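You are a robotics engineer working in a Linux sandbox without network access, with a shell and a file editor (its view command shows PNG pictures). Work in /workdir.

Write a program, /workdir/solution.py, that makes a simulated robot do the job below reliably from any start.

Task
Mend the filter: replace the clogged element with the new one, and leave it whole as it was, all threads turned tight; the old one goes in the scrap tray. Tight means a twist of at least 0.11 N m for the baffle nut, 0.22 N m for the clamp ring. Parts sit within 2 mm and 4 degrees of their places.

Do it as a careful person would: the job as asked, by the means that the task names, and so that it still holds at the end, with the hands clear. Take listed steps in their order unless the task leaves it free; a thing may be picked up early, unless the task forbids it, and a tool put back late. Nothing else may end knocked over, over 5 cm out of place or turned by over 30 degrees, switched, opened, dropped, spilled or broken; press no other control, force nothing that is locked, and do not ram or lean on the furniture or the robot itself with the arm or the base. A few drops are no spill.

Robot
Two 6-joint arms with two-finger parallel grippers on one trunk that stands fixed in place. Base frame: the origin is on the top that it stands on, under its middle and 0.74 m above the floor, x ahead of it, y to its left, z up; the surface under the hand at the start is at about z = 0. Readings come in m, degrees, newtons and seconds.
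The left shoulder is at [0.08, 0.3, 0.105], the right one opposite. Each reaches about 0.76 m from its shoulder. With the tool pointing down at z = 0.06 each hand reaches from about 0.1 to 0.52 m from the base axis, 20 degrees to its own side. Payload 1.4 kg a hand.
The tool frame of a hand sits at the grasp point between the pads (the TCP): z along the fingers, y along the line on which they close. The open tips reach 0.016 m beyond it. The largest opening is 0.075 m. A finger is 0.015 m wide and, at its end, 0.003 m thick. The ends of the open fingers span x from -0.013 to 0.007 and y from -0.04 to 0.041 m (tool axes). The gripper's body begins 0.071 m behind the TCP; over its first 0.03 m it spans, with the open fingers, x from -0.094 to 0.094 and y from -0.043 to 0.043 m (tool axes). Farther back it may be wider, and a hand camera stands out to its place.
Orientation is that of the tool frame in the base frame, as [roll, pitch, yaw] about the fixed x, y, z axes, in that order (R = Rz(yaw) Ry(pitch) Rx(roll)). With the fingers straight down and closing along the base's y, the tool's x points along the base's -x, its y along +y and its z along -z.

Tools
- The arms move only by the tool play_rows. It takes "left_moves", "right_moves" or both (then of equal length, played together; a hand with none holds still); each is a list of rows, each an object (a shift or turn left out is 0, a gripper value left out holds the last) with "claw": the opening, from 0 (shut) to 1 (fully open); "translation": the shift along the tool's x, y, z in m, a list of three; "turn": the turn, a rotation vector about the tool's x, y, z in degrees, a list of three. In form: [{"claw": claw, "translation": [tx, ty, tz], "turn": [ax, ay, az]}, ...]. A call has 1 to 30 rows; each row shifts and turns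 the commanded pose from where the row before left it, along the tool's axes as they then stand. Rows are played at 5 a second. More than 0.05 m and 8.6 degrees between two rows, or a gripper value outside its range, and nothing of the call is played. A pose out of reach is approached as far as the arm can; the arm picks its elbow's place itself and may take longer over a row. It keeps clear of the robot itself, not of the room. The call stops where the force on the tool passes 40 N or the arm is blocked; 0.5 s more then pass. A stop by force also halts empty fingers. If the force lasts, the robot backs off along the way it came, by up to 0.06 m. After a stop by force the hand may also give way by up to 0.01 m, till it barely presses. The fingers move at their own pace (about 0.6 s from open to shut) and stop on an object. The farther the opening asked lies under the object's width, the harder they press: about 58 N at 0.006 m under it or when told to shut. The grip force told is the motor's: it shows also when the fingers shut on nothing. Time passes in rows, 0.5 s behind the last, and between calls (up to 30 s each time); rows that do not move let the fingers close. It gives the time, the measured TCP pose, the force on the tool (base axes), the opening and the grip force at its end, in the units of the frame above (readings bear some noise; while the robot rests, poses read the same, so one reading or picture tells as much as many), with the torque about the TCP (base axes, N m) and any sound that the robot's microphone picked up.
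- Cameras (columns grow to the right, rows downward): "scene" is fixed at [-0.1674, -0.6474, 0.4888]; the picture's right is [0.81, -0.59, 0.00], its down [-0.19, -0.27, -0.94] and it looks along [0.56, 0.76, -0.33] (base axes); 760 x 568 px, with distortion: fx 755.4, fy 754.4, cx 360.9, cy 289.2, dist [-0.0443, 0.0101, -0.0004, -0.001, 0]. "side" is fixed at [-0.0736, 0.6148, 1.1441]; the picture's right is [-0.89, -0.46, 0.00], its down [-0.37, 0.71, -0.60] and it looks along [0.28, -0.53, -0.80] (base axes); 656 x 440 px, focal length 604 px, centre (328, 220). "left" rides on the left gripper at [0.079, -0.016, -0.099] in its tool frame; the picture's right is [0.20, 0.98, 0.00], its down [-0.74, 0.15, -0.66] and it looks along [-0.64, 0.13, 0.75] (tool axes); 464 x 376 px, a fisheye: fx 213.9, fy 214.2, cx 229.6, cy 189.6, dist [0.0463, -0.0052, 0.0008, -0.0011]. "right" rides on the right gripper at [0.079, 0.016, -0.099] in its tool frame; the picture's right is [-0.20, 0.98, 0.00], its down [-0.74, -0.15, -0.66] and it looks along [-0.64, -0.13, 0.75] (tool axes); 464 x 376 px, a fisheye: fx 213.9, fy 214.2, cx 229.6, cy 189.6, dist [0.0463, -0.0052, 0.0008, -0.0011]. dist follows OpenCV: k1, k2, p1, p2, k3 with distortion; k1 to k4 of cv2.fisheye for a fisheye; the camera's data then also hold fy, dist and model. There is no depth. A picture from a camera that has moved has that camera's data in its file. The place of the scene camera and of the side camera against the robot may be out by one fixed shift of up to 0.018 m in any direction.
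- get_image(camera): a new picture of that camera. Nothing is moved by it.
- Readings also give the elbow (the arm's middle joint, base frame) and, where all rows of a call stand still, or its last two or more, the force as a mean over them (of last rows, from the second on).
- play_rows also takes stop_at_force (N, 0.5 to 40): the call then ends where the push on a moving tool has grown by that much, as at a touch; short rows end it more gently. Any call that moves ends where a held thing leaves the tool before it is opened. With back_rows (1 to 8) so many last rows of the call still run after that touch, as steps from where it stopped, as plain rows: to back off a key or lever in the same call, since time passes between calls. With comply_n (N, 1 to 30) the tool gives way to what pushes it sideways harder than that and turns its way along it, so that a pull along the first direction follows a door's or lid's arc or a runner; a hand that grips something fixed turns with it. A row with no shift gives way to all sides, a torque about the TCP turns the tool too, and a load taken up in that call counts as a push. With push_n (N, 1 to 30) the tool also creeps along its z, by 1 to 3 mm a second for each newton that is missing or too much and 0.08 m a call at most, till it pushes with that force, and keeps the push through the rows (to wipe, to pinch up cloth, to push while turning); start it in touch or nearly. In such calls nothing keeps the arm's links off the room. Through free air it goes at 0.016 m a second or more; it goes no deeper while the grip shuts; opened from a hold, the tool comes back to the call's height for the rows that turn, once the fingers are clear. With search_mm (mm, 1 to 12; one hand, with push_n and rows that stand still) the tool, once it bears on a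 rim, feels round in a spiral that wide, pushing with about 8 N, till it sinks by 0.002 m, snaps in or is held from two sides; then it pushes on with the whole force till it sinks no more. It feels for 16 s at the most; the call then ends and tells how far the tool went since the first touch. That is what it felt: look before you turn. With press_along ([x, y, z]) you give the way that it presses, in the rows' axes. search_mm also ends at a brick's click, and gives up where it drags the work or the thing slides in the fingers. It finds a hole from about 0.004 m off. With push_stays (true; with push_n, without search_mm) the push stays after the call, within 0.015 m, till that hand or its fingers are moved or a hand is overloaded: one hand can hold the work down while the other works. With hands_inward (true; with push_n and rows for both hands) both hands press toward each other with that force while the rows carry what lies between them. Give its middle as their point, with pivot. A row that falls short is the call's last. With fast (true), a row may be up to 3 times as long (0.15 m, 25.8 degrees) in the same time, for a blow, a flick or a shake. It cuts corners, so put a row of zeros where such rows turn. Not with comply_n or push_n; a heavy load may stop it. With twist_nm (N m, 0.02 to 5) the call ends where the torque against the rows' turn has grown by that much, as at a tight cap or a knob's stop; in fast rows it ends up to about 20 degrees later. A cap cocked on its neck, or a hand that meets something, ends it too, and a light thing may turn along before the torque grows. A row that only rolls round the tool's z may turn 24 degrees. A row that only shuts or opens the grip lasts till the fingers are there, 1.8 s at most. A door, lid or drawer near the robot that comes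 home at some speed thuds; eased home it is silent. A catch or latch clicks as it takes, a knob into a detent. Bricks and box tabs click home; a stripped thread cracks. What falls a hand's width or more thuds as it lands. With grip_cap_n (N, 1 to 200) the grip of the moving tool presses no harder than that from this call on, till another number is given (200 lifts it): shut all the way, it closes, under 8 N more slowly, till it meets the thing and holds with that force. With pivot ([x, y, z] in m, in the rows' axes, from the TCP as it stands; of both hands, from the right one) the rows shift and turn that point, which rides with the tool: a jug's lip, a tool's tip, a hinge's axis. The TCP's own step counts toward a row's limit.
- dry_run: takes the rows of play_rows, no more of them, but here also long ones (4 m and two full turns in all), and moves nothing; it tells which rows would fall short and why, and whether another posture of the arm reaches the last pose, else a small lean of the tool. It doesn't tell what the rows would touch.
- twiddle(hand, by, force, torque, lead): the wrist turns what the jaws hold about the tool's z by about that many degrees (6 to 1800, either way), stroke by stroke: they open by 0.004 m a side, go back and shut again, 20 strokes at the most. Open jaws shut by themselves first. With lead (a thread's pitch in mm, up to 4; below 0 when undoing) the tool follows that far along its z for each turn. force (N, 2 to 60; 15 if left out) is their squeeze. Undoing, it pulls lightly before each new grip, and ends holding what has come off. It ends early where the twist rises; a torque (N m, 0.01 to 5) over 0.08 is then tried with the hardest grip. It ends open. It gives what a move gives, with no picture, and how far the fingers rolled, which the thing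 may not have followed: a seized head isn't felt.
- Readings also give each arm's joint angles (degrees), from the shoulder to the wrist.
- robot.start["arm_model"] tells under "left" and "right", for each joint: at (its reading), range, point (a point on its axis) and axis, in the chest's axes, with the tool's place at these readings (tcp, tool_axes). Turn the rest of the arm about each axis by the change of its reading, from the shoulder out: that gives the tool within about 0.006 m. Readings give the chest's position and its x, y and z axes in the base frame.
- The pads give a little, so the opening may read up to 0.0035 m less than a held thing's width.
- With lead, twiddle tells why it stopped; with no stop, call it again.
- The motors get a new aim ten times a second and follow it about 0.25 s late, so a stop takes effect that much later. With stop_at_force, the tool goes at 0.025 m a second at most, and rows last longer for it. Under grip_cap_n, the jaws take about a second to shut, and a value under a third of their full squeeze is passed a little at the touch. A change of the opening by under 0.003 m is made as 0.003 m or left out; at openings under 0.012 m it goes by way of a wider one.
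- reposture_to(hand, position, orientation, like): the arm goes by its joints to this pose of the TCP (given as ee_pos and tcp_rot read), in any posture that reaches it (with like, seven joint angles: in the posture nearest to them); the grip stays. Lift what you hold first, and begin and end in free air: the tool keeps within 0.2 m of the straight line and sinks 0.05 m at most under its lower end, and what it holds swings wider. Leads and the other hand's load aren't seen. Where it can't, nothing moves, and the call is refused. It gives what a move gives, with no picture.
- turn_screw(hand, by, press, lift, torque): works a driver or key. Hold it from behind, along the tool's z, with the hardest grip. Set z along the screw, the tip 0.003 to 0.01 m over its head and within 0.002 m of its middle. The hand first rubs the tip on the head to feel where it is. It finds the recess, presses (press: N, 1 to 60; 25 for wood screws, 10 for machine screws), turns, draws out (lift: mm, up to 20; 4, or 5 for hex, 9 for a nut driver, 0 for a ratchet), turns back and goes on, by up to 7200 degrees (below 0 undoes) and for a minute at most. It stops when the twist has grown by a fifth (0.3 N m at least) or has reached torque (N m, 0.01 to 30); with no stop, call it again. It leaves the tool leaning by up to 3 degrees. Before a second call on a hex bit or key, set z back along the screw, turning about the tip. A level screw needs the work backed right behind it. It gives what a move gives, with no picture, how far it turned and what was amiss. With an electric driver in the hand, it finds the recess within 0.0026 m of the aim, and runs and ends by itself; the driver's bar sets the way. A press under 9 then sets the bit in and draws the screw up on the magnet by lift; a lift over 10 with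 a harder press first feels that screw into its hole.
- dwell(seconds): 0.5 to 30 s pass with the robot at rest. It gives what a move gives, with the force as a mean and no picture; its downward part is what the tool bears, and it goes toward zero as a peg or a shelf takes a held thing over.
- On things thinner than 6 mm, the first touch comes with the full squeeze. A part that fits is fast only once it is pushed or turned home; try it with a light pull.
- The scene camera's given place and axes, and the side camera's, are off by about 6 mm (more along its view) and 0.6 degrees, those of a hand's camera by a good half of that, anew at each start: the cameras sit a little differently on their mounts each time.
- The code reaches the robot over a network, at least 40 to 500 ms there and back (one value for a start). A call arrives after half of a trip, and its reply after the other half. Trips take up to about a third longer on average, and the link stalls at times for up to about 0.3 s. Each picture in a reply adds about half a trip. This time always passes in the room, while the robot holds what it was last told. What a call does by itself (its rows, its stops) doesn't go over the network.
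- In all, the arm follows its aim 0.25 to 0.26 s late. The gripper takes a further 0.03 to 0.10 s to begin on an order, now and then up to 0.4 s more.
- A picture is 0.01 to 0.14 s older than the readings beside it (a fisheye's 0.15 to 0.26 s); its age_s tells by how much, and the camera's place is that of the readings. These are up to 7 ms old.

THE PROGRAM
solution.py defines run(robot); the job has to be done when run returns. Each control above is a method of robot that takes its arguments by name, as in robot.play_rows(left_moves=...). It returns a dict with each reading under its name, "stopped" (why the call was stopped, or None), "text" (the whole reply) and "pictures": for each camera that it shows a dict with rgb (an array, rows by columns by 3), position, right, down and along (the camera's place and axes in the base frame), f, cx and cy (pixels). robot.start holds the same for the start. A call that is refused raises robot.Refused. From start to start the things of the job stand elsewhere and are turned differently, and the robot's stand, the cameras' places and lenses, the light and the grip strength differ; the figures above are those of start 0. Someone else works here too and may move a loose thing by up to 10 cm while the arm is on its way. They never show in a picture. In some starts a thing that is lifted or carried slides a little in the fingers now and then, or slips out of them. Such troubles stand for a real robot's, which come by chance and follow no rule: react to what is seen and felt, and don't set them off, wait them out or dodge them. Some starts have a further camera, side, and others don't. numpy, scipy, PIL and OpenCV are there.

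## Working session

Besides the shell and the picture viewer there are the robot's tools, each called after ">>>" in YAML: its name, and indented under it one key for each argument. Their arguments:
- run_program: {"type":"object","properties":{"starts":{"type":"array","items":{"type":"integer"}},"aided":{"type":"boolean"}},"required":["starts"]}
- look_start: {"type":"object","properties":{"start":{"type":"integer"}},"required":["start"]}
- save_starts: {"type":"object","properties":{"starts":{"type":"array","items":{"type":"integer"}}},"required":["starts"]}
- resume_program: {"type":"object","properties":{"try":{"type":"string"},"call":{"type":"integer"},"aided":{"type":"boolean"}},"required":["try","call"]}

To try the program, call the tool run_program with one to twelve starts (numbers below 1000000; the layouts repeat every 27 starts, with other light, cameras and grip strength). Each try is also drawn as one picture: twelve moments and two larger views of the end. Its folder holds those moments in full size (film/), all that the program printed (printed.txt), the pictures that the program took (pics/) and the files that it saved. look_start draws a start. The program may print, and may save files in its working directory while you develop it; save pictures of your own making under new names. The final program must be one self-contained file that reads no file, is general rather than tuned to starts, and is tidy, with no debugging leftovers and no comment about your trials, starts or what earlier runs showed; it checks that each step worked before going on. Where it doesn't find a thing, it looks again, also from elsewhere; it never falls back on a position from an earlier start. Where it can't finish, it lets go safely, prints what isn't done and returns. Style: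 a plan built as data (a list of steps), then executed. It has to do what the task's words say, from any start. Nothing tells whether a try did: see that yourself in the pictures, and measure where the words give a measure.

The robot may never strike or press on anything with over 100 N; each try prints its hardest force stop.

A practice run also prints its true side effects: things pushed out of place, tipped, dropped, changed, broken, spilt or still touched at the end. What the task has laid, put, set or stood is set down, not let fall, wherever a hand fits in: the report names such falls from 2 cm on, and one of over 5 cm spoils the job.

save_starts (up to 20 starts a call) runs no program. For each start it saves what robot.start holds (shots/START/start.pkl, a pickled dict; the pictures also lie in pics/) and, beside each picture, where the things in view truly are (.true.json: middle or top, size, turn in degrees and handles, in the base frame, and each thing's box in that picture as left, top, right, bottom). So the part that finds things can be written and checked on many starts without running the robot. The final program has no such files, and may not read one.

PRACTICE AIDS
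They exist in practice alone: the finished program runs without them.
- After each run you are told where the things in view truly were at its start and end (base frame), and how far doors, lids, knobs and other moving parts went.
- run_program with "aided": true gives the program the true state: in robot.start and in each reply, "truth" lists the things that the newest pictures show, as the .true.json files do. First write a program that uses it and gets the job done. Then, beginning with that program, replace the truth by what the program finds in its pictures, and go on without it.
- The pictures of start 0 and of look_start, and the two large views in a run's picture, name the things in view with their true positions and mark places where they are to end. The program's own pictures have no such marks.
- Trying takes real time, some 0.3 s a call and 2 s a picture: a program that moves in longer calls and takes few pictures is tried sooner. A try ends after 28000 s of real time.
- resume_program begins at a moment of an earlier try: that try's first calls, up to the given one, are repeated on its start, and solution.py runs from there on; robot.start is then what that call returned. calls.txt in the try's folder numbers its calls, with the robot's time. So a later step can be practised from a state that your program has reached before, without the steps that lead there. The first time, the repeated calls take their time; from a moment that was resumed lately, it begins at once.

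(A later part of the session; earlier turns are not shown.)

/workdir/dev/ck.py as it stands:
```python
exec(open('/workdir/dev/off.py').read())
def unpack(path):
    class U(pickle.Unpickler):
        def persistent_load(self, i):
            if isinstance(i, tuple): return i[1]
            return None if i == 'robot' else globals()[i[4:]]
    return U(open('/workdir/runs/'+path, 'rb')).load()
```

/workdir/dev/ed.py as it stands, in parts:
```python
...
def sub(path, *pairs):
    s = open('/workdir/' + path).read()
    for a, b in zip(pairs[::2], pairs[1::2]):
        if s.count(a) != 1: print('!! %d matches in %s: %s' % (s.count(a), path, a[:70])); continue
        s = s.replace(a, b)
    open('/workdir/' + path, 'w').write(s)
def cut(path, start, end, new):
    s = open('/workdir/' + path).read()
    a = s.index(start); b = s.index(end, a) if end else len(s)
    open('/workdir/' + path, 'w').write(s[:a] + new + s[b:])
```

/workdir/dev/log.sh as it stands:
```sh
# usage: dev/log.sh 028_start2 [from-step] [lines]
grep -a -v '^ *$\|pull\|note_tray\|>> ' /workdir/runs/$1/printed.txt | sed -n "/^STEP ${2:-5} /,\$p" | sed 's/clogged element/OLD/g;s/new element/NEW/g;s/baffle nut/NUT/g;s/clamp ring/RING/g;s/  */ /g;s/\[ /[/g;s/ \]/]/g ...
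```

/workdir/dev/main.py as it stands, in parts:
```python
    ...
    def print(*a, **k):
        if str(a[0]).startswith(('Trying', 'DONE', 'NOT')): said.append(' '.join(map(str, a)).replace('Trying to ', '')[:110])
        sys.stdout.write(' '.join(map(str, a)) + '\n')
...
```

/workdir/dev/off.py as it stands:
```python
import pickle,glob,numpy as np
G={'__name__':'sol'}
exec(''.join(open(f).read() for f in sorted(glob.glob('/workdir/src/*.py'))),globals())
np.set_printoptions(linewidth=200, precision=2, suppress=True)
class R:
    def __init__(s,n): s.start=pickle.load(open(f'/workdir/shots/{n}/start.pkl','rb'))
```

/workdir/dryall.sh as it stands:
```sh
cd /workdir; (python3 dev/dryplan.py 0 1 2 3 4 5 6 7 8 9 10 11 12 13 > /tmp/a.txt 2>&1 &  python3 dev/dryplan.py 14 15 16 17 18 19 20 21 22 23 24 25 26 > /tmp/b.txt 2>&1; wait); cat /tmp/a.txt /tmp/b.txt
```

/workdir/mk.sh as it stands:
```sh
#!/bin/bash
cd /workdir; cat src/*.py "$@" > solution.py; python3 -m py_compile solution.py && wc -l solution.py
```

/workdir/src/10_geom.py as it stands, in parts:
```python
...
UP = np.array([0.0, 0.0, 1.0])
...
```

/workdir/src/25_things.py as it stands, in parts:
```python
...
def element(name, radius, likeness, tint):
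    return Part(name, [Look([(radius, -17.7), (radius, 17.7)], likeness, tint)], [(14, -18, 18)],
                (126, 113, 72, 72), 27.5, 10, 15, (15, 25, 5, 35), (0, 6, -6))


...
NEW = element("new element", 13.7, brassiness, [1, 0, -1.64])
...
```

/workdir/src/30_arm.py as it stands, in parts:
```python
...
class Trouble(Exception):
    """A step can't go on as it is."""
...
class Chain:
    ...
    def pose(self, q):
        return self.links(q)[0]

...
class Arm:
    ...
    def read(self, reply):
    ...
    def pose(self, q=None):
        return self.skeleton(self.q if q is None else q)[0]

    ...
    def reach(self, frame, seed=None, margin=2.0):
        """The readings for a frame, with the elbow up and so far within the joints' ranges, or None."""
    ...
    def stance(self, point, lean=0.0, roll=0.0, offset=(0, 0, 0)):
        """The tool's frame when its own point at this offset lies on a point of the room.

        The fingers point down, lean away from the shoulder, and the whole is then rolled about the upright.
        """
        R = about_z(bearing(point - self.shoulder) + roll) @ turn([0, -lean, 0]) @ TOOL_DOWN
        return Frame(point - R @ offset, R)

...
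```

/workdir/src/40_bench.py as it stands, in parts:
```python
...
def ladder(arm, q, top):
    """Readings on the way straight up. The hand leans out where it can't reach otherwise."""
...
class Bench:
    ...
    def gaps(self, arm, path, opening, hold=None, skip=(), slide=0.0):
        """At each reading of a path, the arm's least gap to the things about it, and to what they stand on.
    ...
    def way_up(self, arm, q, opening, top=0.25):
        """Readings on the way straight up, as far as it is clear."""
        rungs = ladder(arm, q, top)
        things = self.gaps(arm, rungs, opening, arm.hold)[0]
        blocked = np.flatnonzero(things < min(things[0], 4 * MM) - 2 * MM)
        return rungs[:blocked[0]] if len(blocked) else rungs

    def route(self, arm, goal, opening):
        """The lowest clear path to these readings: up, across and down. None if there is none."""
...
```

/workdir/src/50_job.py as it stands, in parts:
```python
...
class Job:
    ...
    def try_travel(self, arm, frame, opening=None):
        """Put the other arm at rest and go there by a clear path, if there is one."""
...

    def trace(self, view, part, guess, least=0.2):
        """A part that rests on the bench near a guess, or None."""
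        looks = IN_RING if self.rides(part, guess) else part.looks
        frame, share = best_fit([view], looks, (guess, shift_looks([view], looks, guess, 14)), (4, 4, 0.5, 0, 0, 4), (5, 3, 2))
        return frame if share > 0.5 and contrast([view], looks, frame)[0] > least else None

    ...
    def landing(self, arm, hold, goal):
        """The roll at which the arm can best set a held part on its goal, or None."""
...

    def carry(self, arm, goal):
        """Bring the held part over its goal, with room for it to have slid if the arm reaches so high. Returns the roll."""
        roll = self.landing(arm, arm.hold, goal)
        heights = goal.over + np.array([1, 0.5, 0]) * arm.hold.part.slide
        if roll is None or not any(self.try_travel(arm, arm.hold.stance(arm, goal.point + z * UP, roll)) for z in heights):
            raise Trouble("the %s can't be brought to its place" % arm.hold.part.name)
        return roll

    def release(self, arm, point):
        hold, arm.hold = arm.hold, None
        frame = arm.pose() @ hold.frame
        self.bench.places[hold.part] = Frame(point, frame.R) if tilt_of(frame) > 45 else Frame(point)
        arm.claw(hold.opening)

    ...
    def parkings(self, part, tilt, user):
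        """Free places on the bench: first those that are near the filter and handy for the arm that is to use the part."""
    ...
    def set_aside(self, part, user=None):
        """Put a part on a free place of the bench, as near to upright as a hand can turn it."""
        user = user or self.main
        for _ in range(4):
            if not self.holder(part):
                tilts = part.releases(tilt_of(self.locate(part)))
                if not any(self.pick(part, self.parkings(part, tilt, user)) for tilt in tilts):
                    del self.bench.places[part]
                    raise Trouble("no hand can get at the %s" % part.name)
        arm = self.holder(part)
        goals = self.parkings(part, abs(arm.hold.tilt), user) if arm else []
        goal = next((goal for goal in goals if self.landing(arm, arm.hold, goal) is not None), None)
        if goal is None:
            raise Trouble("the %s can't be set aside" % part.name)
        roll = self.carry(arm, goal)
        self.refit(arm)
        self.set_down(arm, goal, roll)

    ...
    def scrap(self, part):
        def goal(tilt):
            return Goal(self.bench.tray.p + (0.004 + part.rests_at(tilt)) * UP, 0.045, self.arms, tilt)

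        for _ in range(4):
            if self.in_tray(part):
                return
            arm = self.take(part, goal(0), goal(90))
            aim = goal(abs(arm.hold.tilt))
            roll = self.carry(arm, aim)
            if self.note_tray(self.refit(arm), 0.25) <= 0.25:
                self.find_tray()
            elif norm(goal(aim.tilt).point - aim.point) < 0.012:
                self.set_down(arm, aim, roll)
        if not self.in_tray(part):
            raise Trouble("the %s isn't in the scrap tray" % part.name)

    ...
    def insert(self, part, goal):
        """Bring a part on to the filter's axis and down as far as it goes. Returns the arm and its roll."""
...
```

```bash
cd /workdir && bash dev/log.sh 031_start10 8 200 | tail -n +44 | head -50
```

```text
 [811] examine -> True [345. -313.] NUT [346.4 -314.2 12.8] err [0.71 -4.26 -3.18] true tilt 90 share 1.51 nofix
 [816] approach NUT [346.4 -314.2 12.8] . -> (right [346.4 -314.2 23.8] tilt 176@-4 .) for tilt 0 lean 4 w 31 q [-4. 11. 108. 54. 88. -1.]
 [818] trace -> None NUT true [345.67 -309.92 16.] true tilt 90 share 0.44 nofix
 [818] trace -> None NUT true [345.67 -309.92 16.] true tilt 90 share 0.45 nofix
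 [831] examine -> True [347. -315.] NUT [346.4 -314.5 12.7] err [0.73 -4.54 -3.35] true tilt 90 share 1.53 nofix
 [835] approach NUT [346.4 -314.5 12.7] . -> (right [346.4 -314.5 23.7] tilt 176@-4 .) for tilt 0 lean 4 w 31 q [-4. 11. 109. 54. 88. -1.]
 [837] trace -> None NUT true [345.67 -309.92 16.] true tilt 90 share 0.35 nofix
 [837] trace -> None NUT true [345.67 -309.92 16.] true tilt 90 share 0.37 nofix
 [851] examine -> True [345. -313.] NUT [346.6 -314. 13.] err [0.91 -4.07 -3.03] true tilt 90 share 1.50 nofix
 [855] approach NUT [346.6 -314. 13.] . -> (right [346.6 -314. 24.] tilt 176@-4 .) for tilt 0 lean 4 w 31 q [-4. 11. 108. 54. 89. -1.]
 [857] trace -> None NUT true [345.67 -309.92 16.] true tilt 90 share 0.39 nofix
 [857] trace -> None NUT true [345.67 -309.92 16.] true tilt 90 share 0.45 nofix
 [871] examine -> False [346. -312.] NUT None true [345.67 -309.92 16.] true tilt 90 share 1.40 nofix
!! the left arm finds no clear way back.
!! the left arm was held up (out of reach).
 [976] examine -> True [28. -15.] NUT [346.2 -314.5 12.3] err [0.53 -4.54 -3.74] true tilt 90 share 1.54 nofix
 [980] approach NUT [346.2 -314.5 12.3] . -> (right [346.2 -314.5 23.3] tilt 176@-4 .) for tilt 0 lean 4 w 31 q [-4. 11. 108. 54. 89. -1.]
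 [982] trace -> None NUT true [345.67 -309.92 16.] true tilt 90 share 0.39 nofix
 [982] trace -> None NUT true [345.67 -309.92 16.] true tilt 90 share 0.38 nofix
 [996] examine -> True [348. -315.] NUT [346.5 -314.6 12.6] err [0.8 -4.65 -3.43] true tilt 90 share 1.52 nofix
 [1000] approach NUT [346.5 -314.6 12.6] . -> (right [346.5 -314.6 23.6] tilt 176@-4 .) for tilt 0 lean 4 w 31 q [-4. 11. 109. 54. 88. -1.]
 [1002] trace -> None NUT true [345.67 -309.92 16.] true tilt 90 share 0.36 nofix
 [1002] trace -> None NUT true [345.67 -309.92 16.] true tilt 90 share 0.38 nofix
 [1016] examine -> True [346. -314.] NUT [345.7 -313.3 16.] tilt 90@-93 err [0.06 -3.35 -0.02] true tilt 90 share 1.64 nofix
 [1020] approach NUT [345.7 -313.3 16.] tilt 90@-93 . -> (right [345.6 -316.5 19.8] tilt 140@87 .) for tilt 10 lean 40 w 31 q [-30. 23. 108. 68. 54. 56.]
 [1022] trace -> [346.2 -314.4 16.2] tilt 90@-92 NUT err [0.56 -4.49 0.2] true tilt 90 share 0.66
 [1025] trace -> None NUT true [345.67 -309.92 16.] true tilt 90 share 0.39 nofix
 [1031] carry right goal[315. -105. 10.] tilt 10 -> -30 
 [1033] refit right -> . hold [6.5 0. -4.9] lean 41.0 share 1.00 true [-1.4 1.1 5.6] tilt 10
 [1051] examine -> True [325. -101.] NUT [330.5 -102.1 8.4] err [-0.18 -1.17 0.43] share 2.03 nofix
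 [1056] approach NUT [330.5 -102.1 8.4] . -> (right [330.5 -102.1 19.4] tilt 176@125 .) for tilt 0 lean 4 w 31 q [41. 16. 104. 58. 84. -85.]
 [1058] trace -> [332.2 -103.2 8.1] NUT err [1.57 -2.33 0.05] share 0.84
 [1062] trace -> None NUT true [330.67 -100.92 8.] share 0.60
 [1069] carry right goal[201. 8. 104.] -> 90 
 [1071] refit right -> . hold [-0.5 -0. 11.5] lean 4.6 share 0.99 true [-1.9 -0.1 12.4] tilt 1
 [1076] feel right 0.1035 90 -> True at [-0.1 0.1 103.6]
DONE 1080
```

```bash
cd /workdir && cat > /tmp/t.py <<'E'
exec(open('/workdir/dev/ck.py').read())
n,(job,num)=unpack('031_start3/ck_trouble444.pkl')
arm=job.arms[1]; b=job.bench
print(n,num,arm.q.round(0),arm.pose().p, arm.hold.lean, arm.hold.tilt, arm.hold.middle)
goals=job.parkings(NEW,abs(arm.hold.tilt),job.main)
for g in goals[:40]:
    r=job.landing(arm,arm.hold,g)
    if r is None: continue
    for z in (0.045+.011,0.045):
        q=arm.reach(arm.hold.stance(arm,g.point+z*UP,r))
        print((g.point*1e3).round(),r,z,None if q is None else q.round(), q is not None and b.route(arm,q,arm.opening) is not None)
up=b.way_up(arm,arm.q,arm.opening)
print([round(arm.pose(q).p[2],3) for q in up]); print(np.array(b.gaps(arm,up,arm.opening,arm.hold)).round(3))
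print([round(arm.pose(q).p[2],3) for q in ladder(arm,arm.q,.25)])
E
python3 /tmp/t.py 2>&1 | tail -40; sed -n '436,446p' runs/031_start3/calls.txt | cut -c1-200
```

```text
444 7 [ 90.  22. 100.  60. 123.  93.] [ 0.1  -0.04  0.03] -45.13513830188799 -10 [-0.   -0.    0.01]
[150. -60.  20.] -90 0.055999999999999994 [ 95.  43.  74.  83. 129. -61.] False
[150. -60.  20.] -90 0.045 [ 95.  43.  76.  81. 129. -61.] False
[ 225. -105.   20.] -120 0.055999999999999994 [  85.   30.   94.   45.  132. -105.] False
[ 225. -105.   20.] -120 0.045 [  85.   31.   95.   43.  132. -105.] False
[330. -90.  20.] 120 0.055999999999999994 [ 37.  38.  82.  48.  44. 107.] True
[330. -90.  20.] 120 0.045 [ 37.  38.  83.  46.  44. 107.] True
[ 165. -120.   20.] -120 0.055999999999999994 [  93.   29.   96.   45.  132. -105.] False
[ 165. -120.   20.] -120 0.045 [  93.   30.   97.   42.  132. -105.] False
[np.float64(0.031), np.float64(0.043), np.float64(0.055), np.float64(0.067), np.float64(0.079), np.float64(0.091), np.float64(0.103), np.float64(0.115), np.float64(0.127), np.float64(0.139), np.float64(0.151), np.float64(0.163), np.float64(0.175), np.float64(0.187), np.float64(0.199), np.float64(0.211), np.float64(0.223), np.float64(0.235), np.float64(0.247), np.float64(0.259)]
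[[0.01 0.01 0.01 0.01 0.01 0.01 0.01 0.01 0.01 0.01 0.01 0.02 0.01 0.01 0.01 0.01 0.01 0.01 0.01 0.01]
 [0.01 0.02 0.04 0.05 0.06 0.07 0.08 0.1  0.11 0.12 0.13 0.14 0.15 0.17 0.18 0.19 0.2  0.21 0.23 0.24]]
[np.float64(0.031), np.float64(0.043), np.float64(0.055), np.float64(0.067), np.float64(0.079), np.float64(0.091), np.float64(0.103), np.float64(0.115), np.float64(0.127), np.float64(0.139), np.float64(0.151), np.float64(0.163), np.float64(0.175), np.float64(0.187), np.float64(0.199), np.float64(0.211), np.float64(0.223), np.float64(0.235), np.float64(0.247), np.float64(0.259)]
436 876.9 s dry_run
437 878.0 s dwell
438 878.2 s get_image
439 880.9 s play_rows
440 882.0 s dwell
441 882.2 s get_image
442 883.9 s play_rows
443 886.1 s play_rows
444 888.0 s play_rows
445 902.5 s play_rows
446 916.7 s play_rows
```

```bash
cd /workdir && cat dev/ed.py && cat > /tmp/e.py <<'E'
import sys; sys.path.insert(0,'/workdir/dev')
from ed import *
J='/workdir/src/50_job.py'
cut(J,'    def carry(self, arm, goal):','    def release(self, arm, point):','''    def carry(self, arm, goals):
        """Bring the held part over the first goal that the arm gets to, with room for it to have slid if it reaches so high.

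        Returns that goal and the hand's roll.
        """
        for goal in goals:
            roll = self.landing(arm, arm.hold, goal)
            for spare in (1, 0.5, 0) if roll is not None else ():
                point = goal.point + (goal.over + spare * arm.hold.part.slide) * UP
                if self.try_travel(arm, arm.hold.stance(arm, point, roll)):
                    return goal, roll
        raise Trouble("the %s can't be brought to its place" % arm.hold.part.name)

''')
sub(J,'''        goals = self.parkings(part, abs(arm.hold.tilt), user) if arm else []
        goal = next((goal for goal in goals if self.landing(arm, arm.hold, goal) is not None), None)
        if goal is None:
            raise Trouble("the %s can't be set aside" % part.name)
        roll = self.carry(arm, goal)
''','''        if arm is None:
            raise Trouble("the %s can't be taken up" % part.name)
        goal, roll = self.carry(arm, self.parkings(part, abs(arm.hold.tilt), user))
''','''            aim = goal(abs(arm.hold.tilt))
            roll = self.carry(arm, aim)
''','''            aim, roll = self.carry(arm, [goal(abs(arm.hold.tilt))])
''','''        roll = self.carry(arm, goal)
        for _ in range(3):''','''        roll = self.carry(arm, [goal])[1]
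        for _ in range(3):''','def trace(self, view, part, guess, least=0.2):','def trace(self, view, part, guess, least=0.12):')
sub('/workdir/src/25_things.py','(126, 113, 72, 72), 27.5, 10, 15,','(126, 113, 72, 72), 27.5, 7, 15,')
E
python3 /tmp/e.py && sed -i '$ s/.*/RESUME, LAST, DROPS, SPIN = None, 99, {}, 0/' dev/main.py && ./mk.sh dev/dbg.py dev/main.py && cat dev/dryplan.py | head -70
```

```text
import sys
def sub(path, *pairs):
    s = open('/workdir/' + path).read()
    for a, b in zip(pairs[::2], pairs[1::2]):
        if s.count(a) != 1: print('!! %d matches in %s: %s' % (s.count(a), path, a[:70])); continue
        s = s.replace(a, b)
    open('/workdir/' + path, 'w').write(s)
def cut(path, start, end, new):
    s = open('/workdir/' + path).read()
    a = s.index(start); b = s.index(end, a) if end else len(s)
    open('/workdir/' + path, 'w').write(s[:a] + new + s[b:])Traceback (most recent call last):
  File "/tmp/e.py", line 4, in <module>
    cut(J,'    def carry(self, arm, goal):','    def release(self, arm, point):','''    def carry(self, arm, goals):
    ~~~^^^^^^^^^^^^^^^^^^^^^^^^^^^^^^^^^^^^^^^^^^^^^^^^^^^^^^^^^^^^^^^^^^^^^^^^^^^^^^^^^^^^^^^^^^^^^^^^^^^^^^^^^^^^^
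            """Bring the held part over the first goal that the arm gets to, with room for it to have slid if it reaches so high.
            ^^^^^^^^^^^^^^^^^^^^^^^^^^^^^^^^^^^^^^^^^^^^^^^^^^^^^^^^^^^^^^^^^^^^^^^^^^^^^^^^^^^^^^^^^^^^^^^^^^^^^^^^^^^^^^^^^^^^^
    ...<10 lines>...
    
    
    ''')
    ^^^^
  File "/workdir/dev/ed.py", line 9, in cut
    s = open('/workdir/' + path).read()
        ~~~~^^^^^^^^^^^^^^^^^^^^
FileNotFoundError: [Errno 2] No such file or directory: '/workdir//workdir/src/50_job.py'
```

```bash
cd /workdir && sed -i "s#'/workdir/src/#'src/#g" /tmp/e.py && python3 /tmp/e.py && sed -i '$ s/.*/RESUME, LAST, DROPS, SPIN = None, 99, {}, 0/' dev/main.py && ./mk.sh dev/dbg.py dev/main.py && cat dev/dryplan.py | head -70; bash dryall.sh | cut -c1-150
```

```text
2062 solution.py
# kinematic stand-in for the robot: checks that the planner finds its ways on every layout
exec(open('/workdir/dev/off.py').read())
import json,sys,time
def truth(n):
    T={}
    for f in glob.glob(f'/workdir/shots/{n}/pics/*.true.json'):
        d=json.load(open(f))
        for t in (d if isinstance(d,list) else d.get('things',d)): T[t['name']]=t
    return T
def follow(s,path,free=True):
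    s.motors=path[-1].copy(); s.flank=np.zeros(6); LOG.append(len(path))
def claw(s,o,force=40): s.opening=o if o else s.want
Arm.follow=follow; Arm.may_follow=lambda s,p:True; Arm.claw=claw; Arm.note_fingers=lambda s,v:None
Job.look=lambda s,a:None; Job.trace=lambda s,v,p,f:f; Job.confirm=lambda s,a,p:True; Job.refit=lambda s,a:None; Job.note_tray=lambda s,*a:1; Job.measure=lambda s,a,p,z:(s.bench.places.__setitem__(p,Frame(s.bench.axis(z))),z)[1]
def grip(s,arm,hold,force): arm.opening=hold.width
Job.grip=grip; Arm.relax=lambda s:None
_co=Job.comes_off
def co(s,*a): return sys._getframe(1).f_code.co_name=='undo'
Job.comes_off=co
_ap=Job.approach
def ap(s,part,frame,goals):
    r=_ap(s,part,frame,goals)
    if r: arm,tool,hold=r; q=arm.reach(tool); print(f' {part.name[:4]}:{arm.side[0]} l{hold.lean:.0f} r{-q[5]:.0f} g{s.bench.gaps(arm,[q],hold.opening,skip=[part,RING])[0][0]*1e3:.0f}'+(f' t{goals[0].tilt}' if goals[0].tilt else '')+(' ends' if hold.width!=part.width else ''),end='')
    return r
Job.approach=ap
def setup(n):
    global LOG
    LOG=[]; T=truth(n); job=Job(R(n)); b=job.bench
    b.site=Frame(np.array(T['clamp ring']['centre'])*[1,1,0]); b.tray=Frame(np.array(T['scrap tray']['centre'])*[1,1,0],about_z(T['scrap tray']['yaw']))
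    for p in (RING,BOWL,NUT,OLD): b.places[p]=Frame(b.axis(p.home))
    b.places[NEW]=Frame(T['new element']['centre']); job.main=min(job.arms,key=lambda a:norm(b.site.p-a.shoulder)-.02*a.inward)
    for a in job.arms: a.reply={a.side+'_torque':[0,0,1]}
    job.draw_back(); return job
for n in map(int,sys.argv[1:]):
    t0=time.time(); job=setup(n); b=job.bench; print(n,end='')
    for words,action,*things in PLAN[2:]:
        try: action(job,*things)
        except Trouble as t: print('\n   FAIL',words,t,end=''); break
        if action is Job.set_aside: print(' @',(b.places[things[0]].p[:2]*1e3).round().astype(int),end='')
    print(' sweeps',[int(x) for t in (RING_THREAD,NUT_THREAD) for x in job.sweep(t)[1:]],end='')
    print(' rows',sum(LOG),'cpu %.0f'%(time.time()-t0))
0 bowl:r l14 r0 g16 @ [120 -45] @ [ 315 -360] clog:l l15 r-0 g5 new :r l25 r0 g25 baff:r l4 r0 g72 bowl:r l14 r0 g56 sweeps [-130, -50, -100, 100] row
1 bowl:l l14 r0 g16 @ [120  45] @ [360 435] clog:l l15 r0 g5 new :l l15 r0 g27 baff:l l4 r0 g75 bowl:l l14 r0 g56 sweeps [45, 130, -100, 100] rows 246
2 bowl:r l14 r0 g16 @ [ 285 -165] @ [ 360 -270] clog:l l15 r-0 g5 new :l l15 r-0 g48 baff:r l4 r0 g29 bowl:r l14 r0 g64 sweeps [-125, -65, -100, 100] 
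3 bowl:r l14 r0 g16 @ [ 300 -165] @ [ 375 -270] clog:l l15 r-0 g5 new :r l15 r0 g34 baff:r l4 r-65 g30 bowl:r l14 r0 g68 sweeps [-125, -65, -100, 100]
4 bowl:l l14 r-0 g16 @ [120  45] @ [285 180] clog:l l15 r-0 g5 new :l l15 r-29 g29 baff:l l4 r-0 g32 bowl:l l14 r-0 g56 sweeps [50, 130, -100, 100] ro
5 bowl:r l14 r0 g16 @ [120 -45] @ [ 360 -345] clog:l l15 r0 g5 new :r l15 r0 g37 baff:r l4 r-9 g32 bowl:r l14 r0 g56 sweeps [-130, -50, -100, 100] row
6 bowl:r l14 r0 g16 @ [ 315 -270] @ [ 300 -405] clog:l l15 r0 g5 new :r l15 r49 g30 baff:r l4 r0 g51 bowl:r l14 r0 g48 sweeps [-130, -45, -100, 100] r
7 bowl:l l14 r-0 g16 @ [120  45] @ [375 210] clog:l l15 r-0 g5 new :l l25 r-40 g31 baff:l l4 r65 g29 bowl:l l14 r-0 g56 sweeps [45, 130, -100, 100] ro
8 bowl:r l14 r-0 g16 @ [ 315 -240] @ [ 300 -375] clog:l l15 r-0 g5 new :r l15 r-29 g16 baff:r l4 r0 g50 bowl:r l14 r0 g41 sweeps [-130, -45, -100, 100
9 bowl:l l14 r0 g16 @ [285 195] @ [180 525] clog:l l15 r0 g5 new :l l15 r29 g31 baff:l l4 r0 g71 bowl:l l14 r-19 g27 sweeps [45, 130, -100, 100] rows 
10 bowl:r l14 r-0 g16 @ [ 300 -210] @ [ 315 -345] clog:l l15 r0 g5 new :r l15 r-0 g26 baff:r l4 r-0 g50 bowl:r l14 r-0 g49 sweeps [-125, -55, -100, 10
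11 bowl:r l14 r-0 g16 @ [120 -30] @ [ 375 -270] clog:l l15 r-0 g5 new :r l15 r29 g29 baff:r l4 r-74 g28 bowl:r l14 r-0 g51 sweeps [-130, -50, -100, 10
12 bowl:r l14 r0 g16 @ [120 -45] @ [ 375 -330] clog:l l15 r-0 g5 new :r l15 r-29 g28 baff:r l4 r-65 g30 bowl:r l14 r0 g56 sweeps [-130, -45, -100, 100
13 bowl:r l14 r-0 g16 @ [ 270 -150] @ [ 315 -315] clog:l l15 r-0 g5 new :r l35 r46 g28 baff:r l4 r-9 g29 bowl:r l14 r-0 g29 sweeps [-130, -45, -100, 1
14 bowl:r l14 r-0 g16 @ [ 315 -315] @ [270 -45] clog:l l15 r-0 g5 new :r l15 r-0 g25 baff:r l4 r27 g27 bowl:r l14 r-0 g36 sweeps [-130, -45, -100, 100
15 bowl:r l14 r0 g16 @ [ 345 -165] @ [120  30] clog:l l15 r0 g5 new :r l15 r-19 g36 baff:r l4 r0 g44 bowl:r l14 r-0 g51 sweeps [-125, -65, -100, 100] 
16 bowl:l l14 r-0 g16 @ [375 195] @ [120 -30] clog:l l15 r-0 g5 new :l l15 r-19 g32 baff:l l4 r-0 g43 bowl:l l14 r-0 g29 sweeps [50, 130, -100, 100] r
17 bowl:r l14 r-0 g16 @ [ 285 -165] @ [135  15] clog:l l15 r0 g5 new :r l15 r-29 g36 baff:r l4 r-0 g45 bowl:r l14 r-0 g64 sweeps [-125, -65, -100, 100
18 bowl:r l14 r-0 g16 @ [120 -45] @ [ 375 -210] clog:l l15 r-0 g5 new :r l15 r-19 g26 baff:r l4 r65 g29 bowl:r l14 r-0 g56 sweeps [-130, -45, -100, 10
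19 bowl:r l14 r-0 g16 @ [ 345 -165] @ [ 315 -300] clog:l l15 r-0 g5 new :r l15 r-0 g27 baff:r l4 r-0 g50 bowl:r l14 r-0 g51 sweeps [-125, -65, -100, 1
20 bowl:r l14 r0 g16 @ [ 300 -375] @ [315 -90] clog:l l15 r0 g5 new :r l15 r0 g36 baff:r l4 r37 g31 bowl:r l14 r0 g57 sweeps [-130, -45, -100, 100] ro
21 bowl:l l14 r-0 g16 @ [120 -30] @ [ 375 -240] clog:l l15 r-0 g5 new :r l15 r-19 g26 baff:r l4 r-74 g30 bowl:r l14 r0 g51 sweeps [-125, -65, -100, 10
22 bowl:l l14 r0 g16 @ [120  45] @ [375 195] clog:l l15 r0 g5 new :r l15 r-0 g52 baff:l l4 r65 g32 bowl:l l14 r0 g56 sweeps [50, 130, -100, 100] rows 
23 bowl:r l14 r0 g16 @ [ 330 -285] @ [ 285 -420] clog:l l15 r-0 g5 new :r l15 r0 g33 baff:r l4 r0 g56 bowl:r l14 r0 g37 sweeps [-125, -55, -100, 100] 
24 bowl:l l14 r0 g16 @ [120 -45] @ [ 375 -360] clog:l l15 r0 g5 new :r l15 r-0 g31 baff:r l4 r-0 g79 bowl:l l14 r0 g51 sweeps [-125, -65, -100, 100] r
25 bowl:r l14 r-0 g16 @ [ 285 -165] @ [120 -45] clog:l l15 r-0 g5 new :l l15 r39 g24 baff:r l4 r-0 g45 bowl:r l14 r-0 g64 sweeps [-125, -65, -100, 100
26 bowl:l l14 r0 g16 @ [120  45] @ [375 375] clog:l l15 r0 g5 new :r l15 r-39 g31 baff:l l4 r0 g48 bowl:l l14 r0 g56 sweeps [50, 130, -100, 100] rows 
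```

>>> run_program:
  starts: [100,9,1,13,15,24]
  aided: true

```text
start 100: the program ran to its end; ended at 1268 s after 612 calls; force stops 0; side effects: none; picture: runs/032_start100/film.png
truly, at the start (base frame, m): new element middle [0.188, -0.082, 0.018], turned -81.0 degrees; filter bowl middle [0.26, 0.0, 0.098], turned -90.0 degrees; baffle nut middle [0.26, 0.0, 0.098], turned -90.0 degrees; clamp ring middle [0.26, 0.0, 0.057], turned -90.0 degrees; clogged element middle [0.26, 0.0, 0.072], turned -90.0 degrees; scrap top [0.324, 0.229, 0.004], turned -98.0 degrees; scrap tray middle [0.324, 0.229, 0.015], turned -98.0 degrees; filter leaflet middle [0.589, 0.0, 0.234], turned -90.0 degrees
truly, at the end (base frame, m): new element middle [0.259, 0.0, 0.072], turned 8.0 degrees; filter bowl middle [0.26, 0.0, 0.098], turned -91.0 degrees; baffle nut middle [0.26, 0.0, 0.098], turned -70.0 degrees; clamp ring middle [0.26, 0.0, 0.057], turned -80.0 degrees; clogged element middle [0.321, 0.231, 0.022], turned -49.0 degrees; scrap top [0.324, 0.229, 0.004], turned -98.0 degrees; scrap tray middle [0.324, 0.229, 0.015], turned -98.0 degrees
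                                                                                                                                                                                                                                                                                                                                                                                                                                                                                                                                                                                                                                                                                                                                                                                                                                                                                                                                                                                                                                                                                                                                                                                                                                                                                                                                                                                                                                                                                                                                                                                                                                                                                                                                                                                                                                                                                                                                                                                                                                                                                                                                                                                                                                                                                                                                                                                                                                                                                                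                                                                                        >> DONE 612

start 9: the program ran to its end; ended at 1266 s after 624 calls; force stops 1, the hardest at 40 N; side effects: none; picture: runs/032_start9/film.png
truly, at the start (base frame, m): new element middle [0.272, 0.036, 0.018], turned -165.0 degrees; filter bowl middle [0.16, 0.1, 0.098], turned -90.0 degrees; baffle nut middle [0.16, 0.1, 0.098], turned -90.0 degrees; clamp ring middle [0.16, 0.1, 0.057], turned -90.0 degrees; clogged element middle [0.16, 0.1, 0.072], turned -90.0 degrees; scrap top [0.264, 0.36, 0.004], turned -108.0 degrees; scrap tray middle [0.264, 0.36, 0.015], turned -108.0 degrees; filter leaflet middle [0.485, 0.1, 0.234], turned -90.0 degrees
truly, at the end (base frame, m): new element middle [0.16, 0.101, 0.072], turned 71.0 degrees; filter bowl middle [0.16, 0.101, 0.098], turned -41.0 degrees; baffle nut middle [0.16, 0.1, 0.098], turned -66.0 degrees; clamp ring middle [0.16, 0.1, 0.057], turned -27.0 degrees; clogged element middle [0.26, 0.359, 0.022], turned -9.0 degrees; scrap top [0.264, 0.36, 0.004], turned -108.0 degrees; scrap tray middle [0.264, 0.36, 0.015], turned -108.0 degrees; filter leaflet middle [0.485, 0.1, 0.234], turned -90.0 degrees
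                                                                                                                                                                                                                                                                                                                                                                                                                                                                                                                                                                                                                                                                                                                                                                                                                                                                                                                                                                                                                                                                                                                                                                                                                                                                                                                                                                                                                                                                                                                                                                                                                                                                                                                                                                                                                                                                                                                                                                                                                                                                                                                                                                                                                                                                                                                                                                                                                                                                       >>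 tighten the baffle nut: the left arm was held up (stopped in row 3 (left hand): the force on the tool passed i / DONE 624

start 1: the program ran to its end; ended at 1187 s after 567 calls; force stops 0; side effects: none; picture: runs/032_start1/film.png
truly, at the start (base frame, m): new element middle [0.339, -0.025, 0.018], turned 115.0 degrees; filter bowl middle [0.26, 0.1, 0.098], turned -90.0 degrees; baffle nut middle [0.26, 0.1, 0.098], turned -90.0 degrees; clamp ring middle [0.26, 0.1, 0.057], turned -90.0 degrees; clogged element middle [0.26, 0.1, 0.072], turned -90.0 degrees; scrap top [0.27, 0.277, 0.004], turned -96.0 degrees; scrap tray middle [0.27, 0.277, 0.015], turned -96.0 degrees; filter leaflet middle [0.589, 0.1, 0.234], turned -90.0 degrees
truly, at the end (base frame, m): new element middle [0.261, 0.1, 0.072], turned 120.0 degrees; filter bowl middle [0.259, 0.1, 0.098], turned -89.0 degrees; baffle nut middle [0.26, 0.1, 0.098], turned -69.0 degrees; clamp ring middle [0.26, 0.1, 0.057], turned -73.0 degrees; clogged element middle [0.267, 0.276, 0.022], turned -51.0 degrees; scrap top [0.27, 0.277, 0.004], turned -96.0 degrees; scrap tray middle [0.27, 0.277, 0.015], turned -96.0 degrees
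                                                                                                                                                                                                                                                                                                                                                                                                                                                                                                                                                                                                                                                                                                                                                                                                                                                                                                                                                                                                                                                                                                                                                                                                                                                                                                                                                                                                                                                                                                                                                                                                                                                                                                                                                                                                                                                                                                                                                                                                                                                                                                                                                                                                                                                                                                                                                                                                                                                                                                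                                                                                        >> DONE 567

start 13: the program ran to its end; ended at 1207 s after 574 calls; force stops 0; side effects: none; picture: runs/032_start13/film.png
truly, at the start (base frame, m): new element middle [0.052, -0.063, 0.018], turned -100.0 degrees; filter bowl middle [0.16, 0.0, 0.098], turned -90.0 degrees; baffle nut middle [0.16, 0.0, 0.098], turned -90.0 degrees; clamp ring middle [0.16, 0.0, 0.057], turned -90.0 degrees; clogged element middle [0.16, 0.0, 0.072], turned -90.0 degrees; scrap top [0.26, 0.214, 0.004], turned -94.0 degrees; scrap tray middle [0.26, 0.214, 0.015], turned -94.0 degrees; filter leaflet middle [0.489, 0.0, 0.234], turned -90.0 degrees
truly, at the end (base frame, m): new element middle [0.16, 0.0, 0.072], turned -169.0 degrees; filter bowl middle [0.161, 0.0, 0.098], turned -95.0 degrees; baffle nut middle [0.16, 0.0, 0.098], turned -7.0 degrees; clamp ring middle [0.16, 0.0, 0.057], turned -62.0 degrees; clogged element middle [0.258, 0.216, 0.022], turned -42.0 degrees; scrap top [0.26, 0.214, 0.004], turned -94.0 degrees; scrap tray middle [0.26, 0.214, 0.015], turned -94.0 degrees
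                                                                                                                                                                                                                                                                                                                                                                                                                                                                                                                                                                                                                                                                                                                                                                                                                                                                                                                                                                                                                                                                                                                                                                                                                                                                                                                                                                                                                                                                                                                                                                                                                                                                                                                                                                                                                                                                                                                                                                                                                                                                                                                                                                                                                                                                                                                                                                                                                                                                                                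                                                                                        >> DONE 574

start 15: the program ran to its end; ended at 1157 s after 584 calls; force stops 0; side effects: none; picture: runs/032_start15/film.png
truly, at the start (base frame, m): new element middle [0.172, -0.125, 0.018], turned -122.0 degrees; filter bowl middle [0.26, 0.0, 0.098], turned -90.0 degrees; baffle nut middle [0.26, 0.0, 0.098], turned -90.0 degrees; clamp ring middle [0.26, 0.0, 0.057], turned -90.0 degrees; clogged element middle [0.26, 0.0, 0.072], turned -90.0 degrees; scrap top [0.249, 0.193, 0.004], turned -128.0 degrees; scrap tray middle [0.249, 0.193, 0.015], turned -128.0 degrees; filter leaflet middle [0.589, 0.0, 0.234], turned -90.0 degrees
truly, at the end (base frame, m): new element middle [0.26, 0.0, 0.072], turned -166.0 degrees; filter bowl middle [0.26, 0.0, 0.098], turned -88.0 degrees; baffle nut middle [0.26, 0.0, 0.098], turned -69.0 degrees; clamp ring middle [0.26, 0.0, 0.057], turned -56.0 degrees; clogged element middle [0.249, 0.193, 0.022], turned -63.0 degrees; scrap top [0.249, 0.193, 0.004], turned -128.0 degrees; scrap tray middle [0.249, 0.193, 0.015], turned -128.0 degrees
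                                                                                                                                                                                                                                                                                                                                                                                                                                                                                                                                                                                                                                                                                                                                                                                                                                                                                                                                                                                                                                                                                                                                                                                                                                                                                                                                                                                                                                                                                                                                                                                                                                                                                                                                                                                                                                                                                                                                                                                                                                                                                                                                                                                                                                                                                                                                                                                                                                                                                                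                                                                                        >> DONE 584

start 24: the program ran to its end; ended at 1392 s after 633 calls; force stops 0; side effects: none; picture: runs/032_start24/film.png
truly, at the start (base frame, m): new element middle [0.269, -0.206, 0.018], turned -159.0 degrees; filter bowl middle [0.26, 0.0, 0.098], turned -90.0 degrees; baffle nut middle [0.26, 0.0, 0.098], turned -90.0 degrees; clamp ring middle [0.26, 0.0, 0.057], turned -90.0 degrees; clogged element middle [0.26, 0.0, 0.072], turned -90.0 degrees; scrap top [0.254, 0.175, 0.004], turned -98.0 degrees; scrap tray middle [0.254, 0.175, 0.015], turned -98.0 degrees; filter leaflet middle [0.589, 0.0, 0.234], turned -90.0 degrees
truly, at the end (base frame, m): new element middle [0.26, 0.0, 0.072], turned -159.0 degrees; filter bowl middle [0.26, 0.001, 0.098], turned -85.0 degrees; baffle nut middle [0.26, 0.0, 0.098], turned -71.0 degrees; clamp ring middle [0.26, 0.0, 0.057], turned -95.0 degrees; clogged element middle [0.254, 0.177, 0.022], turned -66.0 degrees; scrap top [0.254, 0.175, 0.004], turned -98.0 degrees; scrap tray middle [0.254, 0.175, 0.015], turned -98.0 degrees
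                                                                                                                                                                                                                                                                                                                                                                                                                                                                                                                                                                                                                                                                                                                                                                                                                                                                                                                                                                                                                                                                                                                                                                                                                                                                                                                                                                                                                                                                                                                                                                                                                                                                                                                                                                                                                                                                                                                                                                                                                                                                                                                                                                                                                                                                                                                                                                                                                                                                                                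                                                                                        >> DONE 633
```

```bash
cd /workdir; bash dev/log.sh 032_start9 8 30; grep -n -a "stopped in" runs/032_start9/log.txt | cut -c1-420; n=$(grep -n -a "stopped in" runs/032_start9/log.txt | head -1 | cut -d: -f1); sed -n "$((n-14)),$((n+6))p" runs/032_start9/log.txt | cut -c1-190
```

```text
STEP 8 [354] t=701.8 cpu=23 start the NUT on its thread
 [359] approach NUT [179.5 495.4 7.4] . -> (left [179.5 495.4 18.4] tilt 176@62 .) for tilt 0 lean 4 w 31 q [-66. 3. 119. 53. 89. -2.]
 [361] trace -> [177.9 495.7 7.2] NUT err [-4.52 9.71 -0.84] share 0.84 nofix
 [365] trace -> [178.2 496.3 6.6] NUT err [-4.24 10.38 -1.36] share 0.87 nofix
 [374] carry left . -> (goal[149. 66. 104.] 90) 
 [376] refit left -> . hold [2. 0. 10.5] lean 1.7 share 0.87 true [3.2 0.3 10.4] tilt 1
 [384] feel left 0.1035 90 -> True at [1.2 0.2 103.5]
STEP 9 [388] t=769.2 cpu=25 tighten the NUT
 [471] !! stopped in row 3 (left hand): the force on the tool passed its limit at 40 N (the readings are from after the stop); the commanded pose is now the measured one 
!! the left arm was held up (stopped in row 3 (left hand): the force on the tool passed its limit at 40 N (the readings are from after the stop); the commanded pose is no
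STEP 10 [493] t=1022.9 cpu=27 see that the NUT is down
 [495] measure left NUT 0.0975 -> 0.09902 err [0. 0. 1.02] share 0.90
STEP 11 [495] t=1024.0 cpu=27 put the bowl back
 [499] approach bowl [282.9 151.7 47.] . -> (left [282.9 151.7 49.] tilt 166@-79 .) for tilt 0 lean 14 w 43 q [26. -7. 111. 66. 78. -51.]
 [501] trace -> [283.8 152.3 46.7] bowl err [0.69 1.04 -0.25] share 0.99
 [504] trace -> [284.1 152.6 46.6] bowl err [1.01 1.35 -0.37] share 0.99
 [509] carry left . -> (goal[149. 66. 98.] 0) 
 [511] refit left -> . hold [2.3 -0. 0.9] lean 12.6 share 0.86 true [1.3 -1. 2.7] tilt 0
 [515] feel left 0.146 0 -> True at [-0.1 0.6 144.1]
 [517] feel left 0.098 0 -> True at [-0.4 1.8 99.7]
 [521] measure left bowl 0.098 -> 0.09839 err [0. 0. 0.39] share 1.00
STEP 12 [521] t=1067.5 cpu=29 have the RING round the bowl
 [523] measure left RING 0.063 -> 0.06337 err [0. 0. 0.37] share 1.00
STEP 13 [523] t=1069.0 cpu=29 start the RING on its thread
STEP 14 [545] t=1107.3 cpu=30 tighten the RING
STEP 15 [619] t=1256.1 cpu=31 see that the RING is down
 [621] measure left RING 0.057 -> 0.05727 err [0. 0. 0.27] share 0.93
STEP 16 [621] t=1257.2 cpu=31 take the hands clear
DONE 624
314:471 t=987.2 l orbit<stroke n=3 p=[0.1574, 0.0968, 0.1085] o=0.0304 g=26.8 f=[0.5, -1.0, 0.1] tq=[0.03, 0.09, -0.05] stopped in row 3 (left hand): the force on the tool passed its limit at 40 N (the readings are from after the stop); the commanded pose is now the measured one 
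456 t=954.4 l orbit<stroke n=1 p=[0.1574, 0.094, 0.1086] o=0.0315 g=6.7 f=[1.7, -0.9, 0.6] tq=[-0.06, 0.05, 0.0]  
457 t=955.4 l swing_back<tighten n=1 p=[0.1568, 0.0946, 0.1085] o=0.0504 g=0.2 f=[1.5, -1.4, 1.2] tq=[-0.02, -0.05, 0.02]  
459 t=962.9 l orbit<swing_back n=30 p=[0.1561, 0.0975, 0.1089] o=0.0504 g=0.0 f=[0.8, -1.8, 1.7] tq=[0.0, -0.01, 0.0]  
460 t=964.1 l orbit<swing_back n=3 p=[0.1565, 0.0971, 0.1089] o=0.0504 g=0.0 f=[-0.1, -1.4, 0.0] tq=[-0.02, -0.01, -0.04]  
461 t=966.8 l grip<tighten n=1 p=[0.1574, 0.097, 0.1089] o=0.0315 g=6.8 f=[1.1, -3.8, 0.8] tq=[0.11, 0.08, -0.08]  
462 t=971.9 l orbit<stroke n=22 p=[0.1583, 0.0955, 0.1079] o=0.0315 g=6.4 f=[0.8, -2.4, 1.5] tq=[-0.01, -0.13, 0.03]  
463 t=972.9 l swing_back<tighten n=1 p=[0.1576, 0.0956, 0.1076] o=0.0504 g=0.1 f=[0.8, -0.2, 1.3] tq=[0.01, -0.01, 0.0]  
464 t=978.3 l orbit<swing_back n=24 p=[0.157, 0.0962, 0.109] o=0.0504 g=0.0 f=[0.2, -1.4, -0.3] tq=[0.0, 0.04, -0.01]  
465 t=979.9 l grip<tighten n=1 p=[0.1573, 0.0969, 0.1087] o=0.0304 g=27.0 f=[-0.2, -2.0, 0.7] tq=[0.04, -0.02, -0.06]  
466 t=981.1 l orbit<stroke n=3 p=[0.1576, 0.0962, 0.1085] o=0.0304 g=26.9 f=[-1.6, 0.3, -0.9] tq=[0.03, -0.13, 0.02]  
467 t=982.3 l orbit<stroke n=3 p=[0.1569, 0.096, 0.1083] o=0.0304 g=26.6 f=[-0.1, 0.9, -1.7] tq=[-0.09, 0.15, 0.03]  
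468 t=983.5 l orbit<stroke n=3 p=[0.1564, 0.0958, 0.1083] o=0.0304 g=27.1 f=[1.5, 0.7, -1.5] tq=[0.13, 0.22, 0.06]  
469 t=984.7 l orbit<stroke n=3 p=[0.1567, 0.096, 0.1082] o=0.0304 g=27.4 f=[-0.8, 0.3, 0.3] tq=[0.27, 0.03, 0.02]  
470 t=986.0 l orbit<stroke n=3 p=[0.1568, 0.0961, 0.1081] o=0.0304 g=27.1 f=[-0.7, 3.2, -1.3] tq=[-0.39, -0.09, 0.11]  
471 t=987.2 l orbit<stroke n=3 p=[0.1574, 0.0968, 0.1085] o=0.0304 g=26.8 f=[0.5, -1.0, 0.1] tq=[0.03, 0.09, -0.05] stopped in row 3 (left hand): the force on the tool passed its limit at 40
472 t=988.6 r recover<_noting_recover n=4 p=[0.2238, -0.4184, 0.1961] o=0.075 g=0.0 f=[-0.1, -1.4, 0.2] tq=[0.01, -0.02, -0.01]  
473 t=989.6 l recover<_noting_recover n=1 p=[0.1573, 0.0967, 0.1085] o=0.0504 g=0.1 f=[0.5, -0.4, -0.4] tq=[-0.02, 0.04, -0.01]  
475 t=992.5 l recover<_noting_recover n=7 p=[0.1579, 0.0972, 0.1438] o=0.0504 g=0.1 f=[-0.5, 1.1, -0.5] tq=[0.04, -0.06, 0.02]  
477 t=999.1 l go<_dropping_go n=29 p=[0.158, 0.0957, 0.1183] o=0.0504 g=0.1 f=[1.2, 0.3, 1.0] tq=[0.08, 0.0, 0.01]  
480 t=1007.1 l orbit<enter n=30 p=[0.1574, 0.0963, 0.1093] o=0.0504 g=0.0 f=[0.7, -1.6, 0.6] tq=[-0.03, -0.02, 0.01]  
481 t=1008.1 l orbit<enter n=2 p=[0.1575, 0.0963, 0.1091] o=0.0504 g=0.0 f=[0.1, -0.7, 0.0] tq=[-0.07, -0.02, 0.01]  
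```

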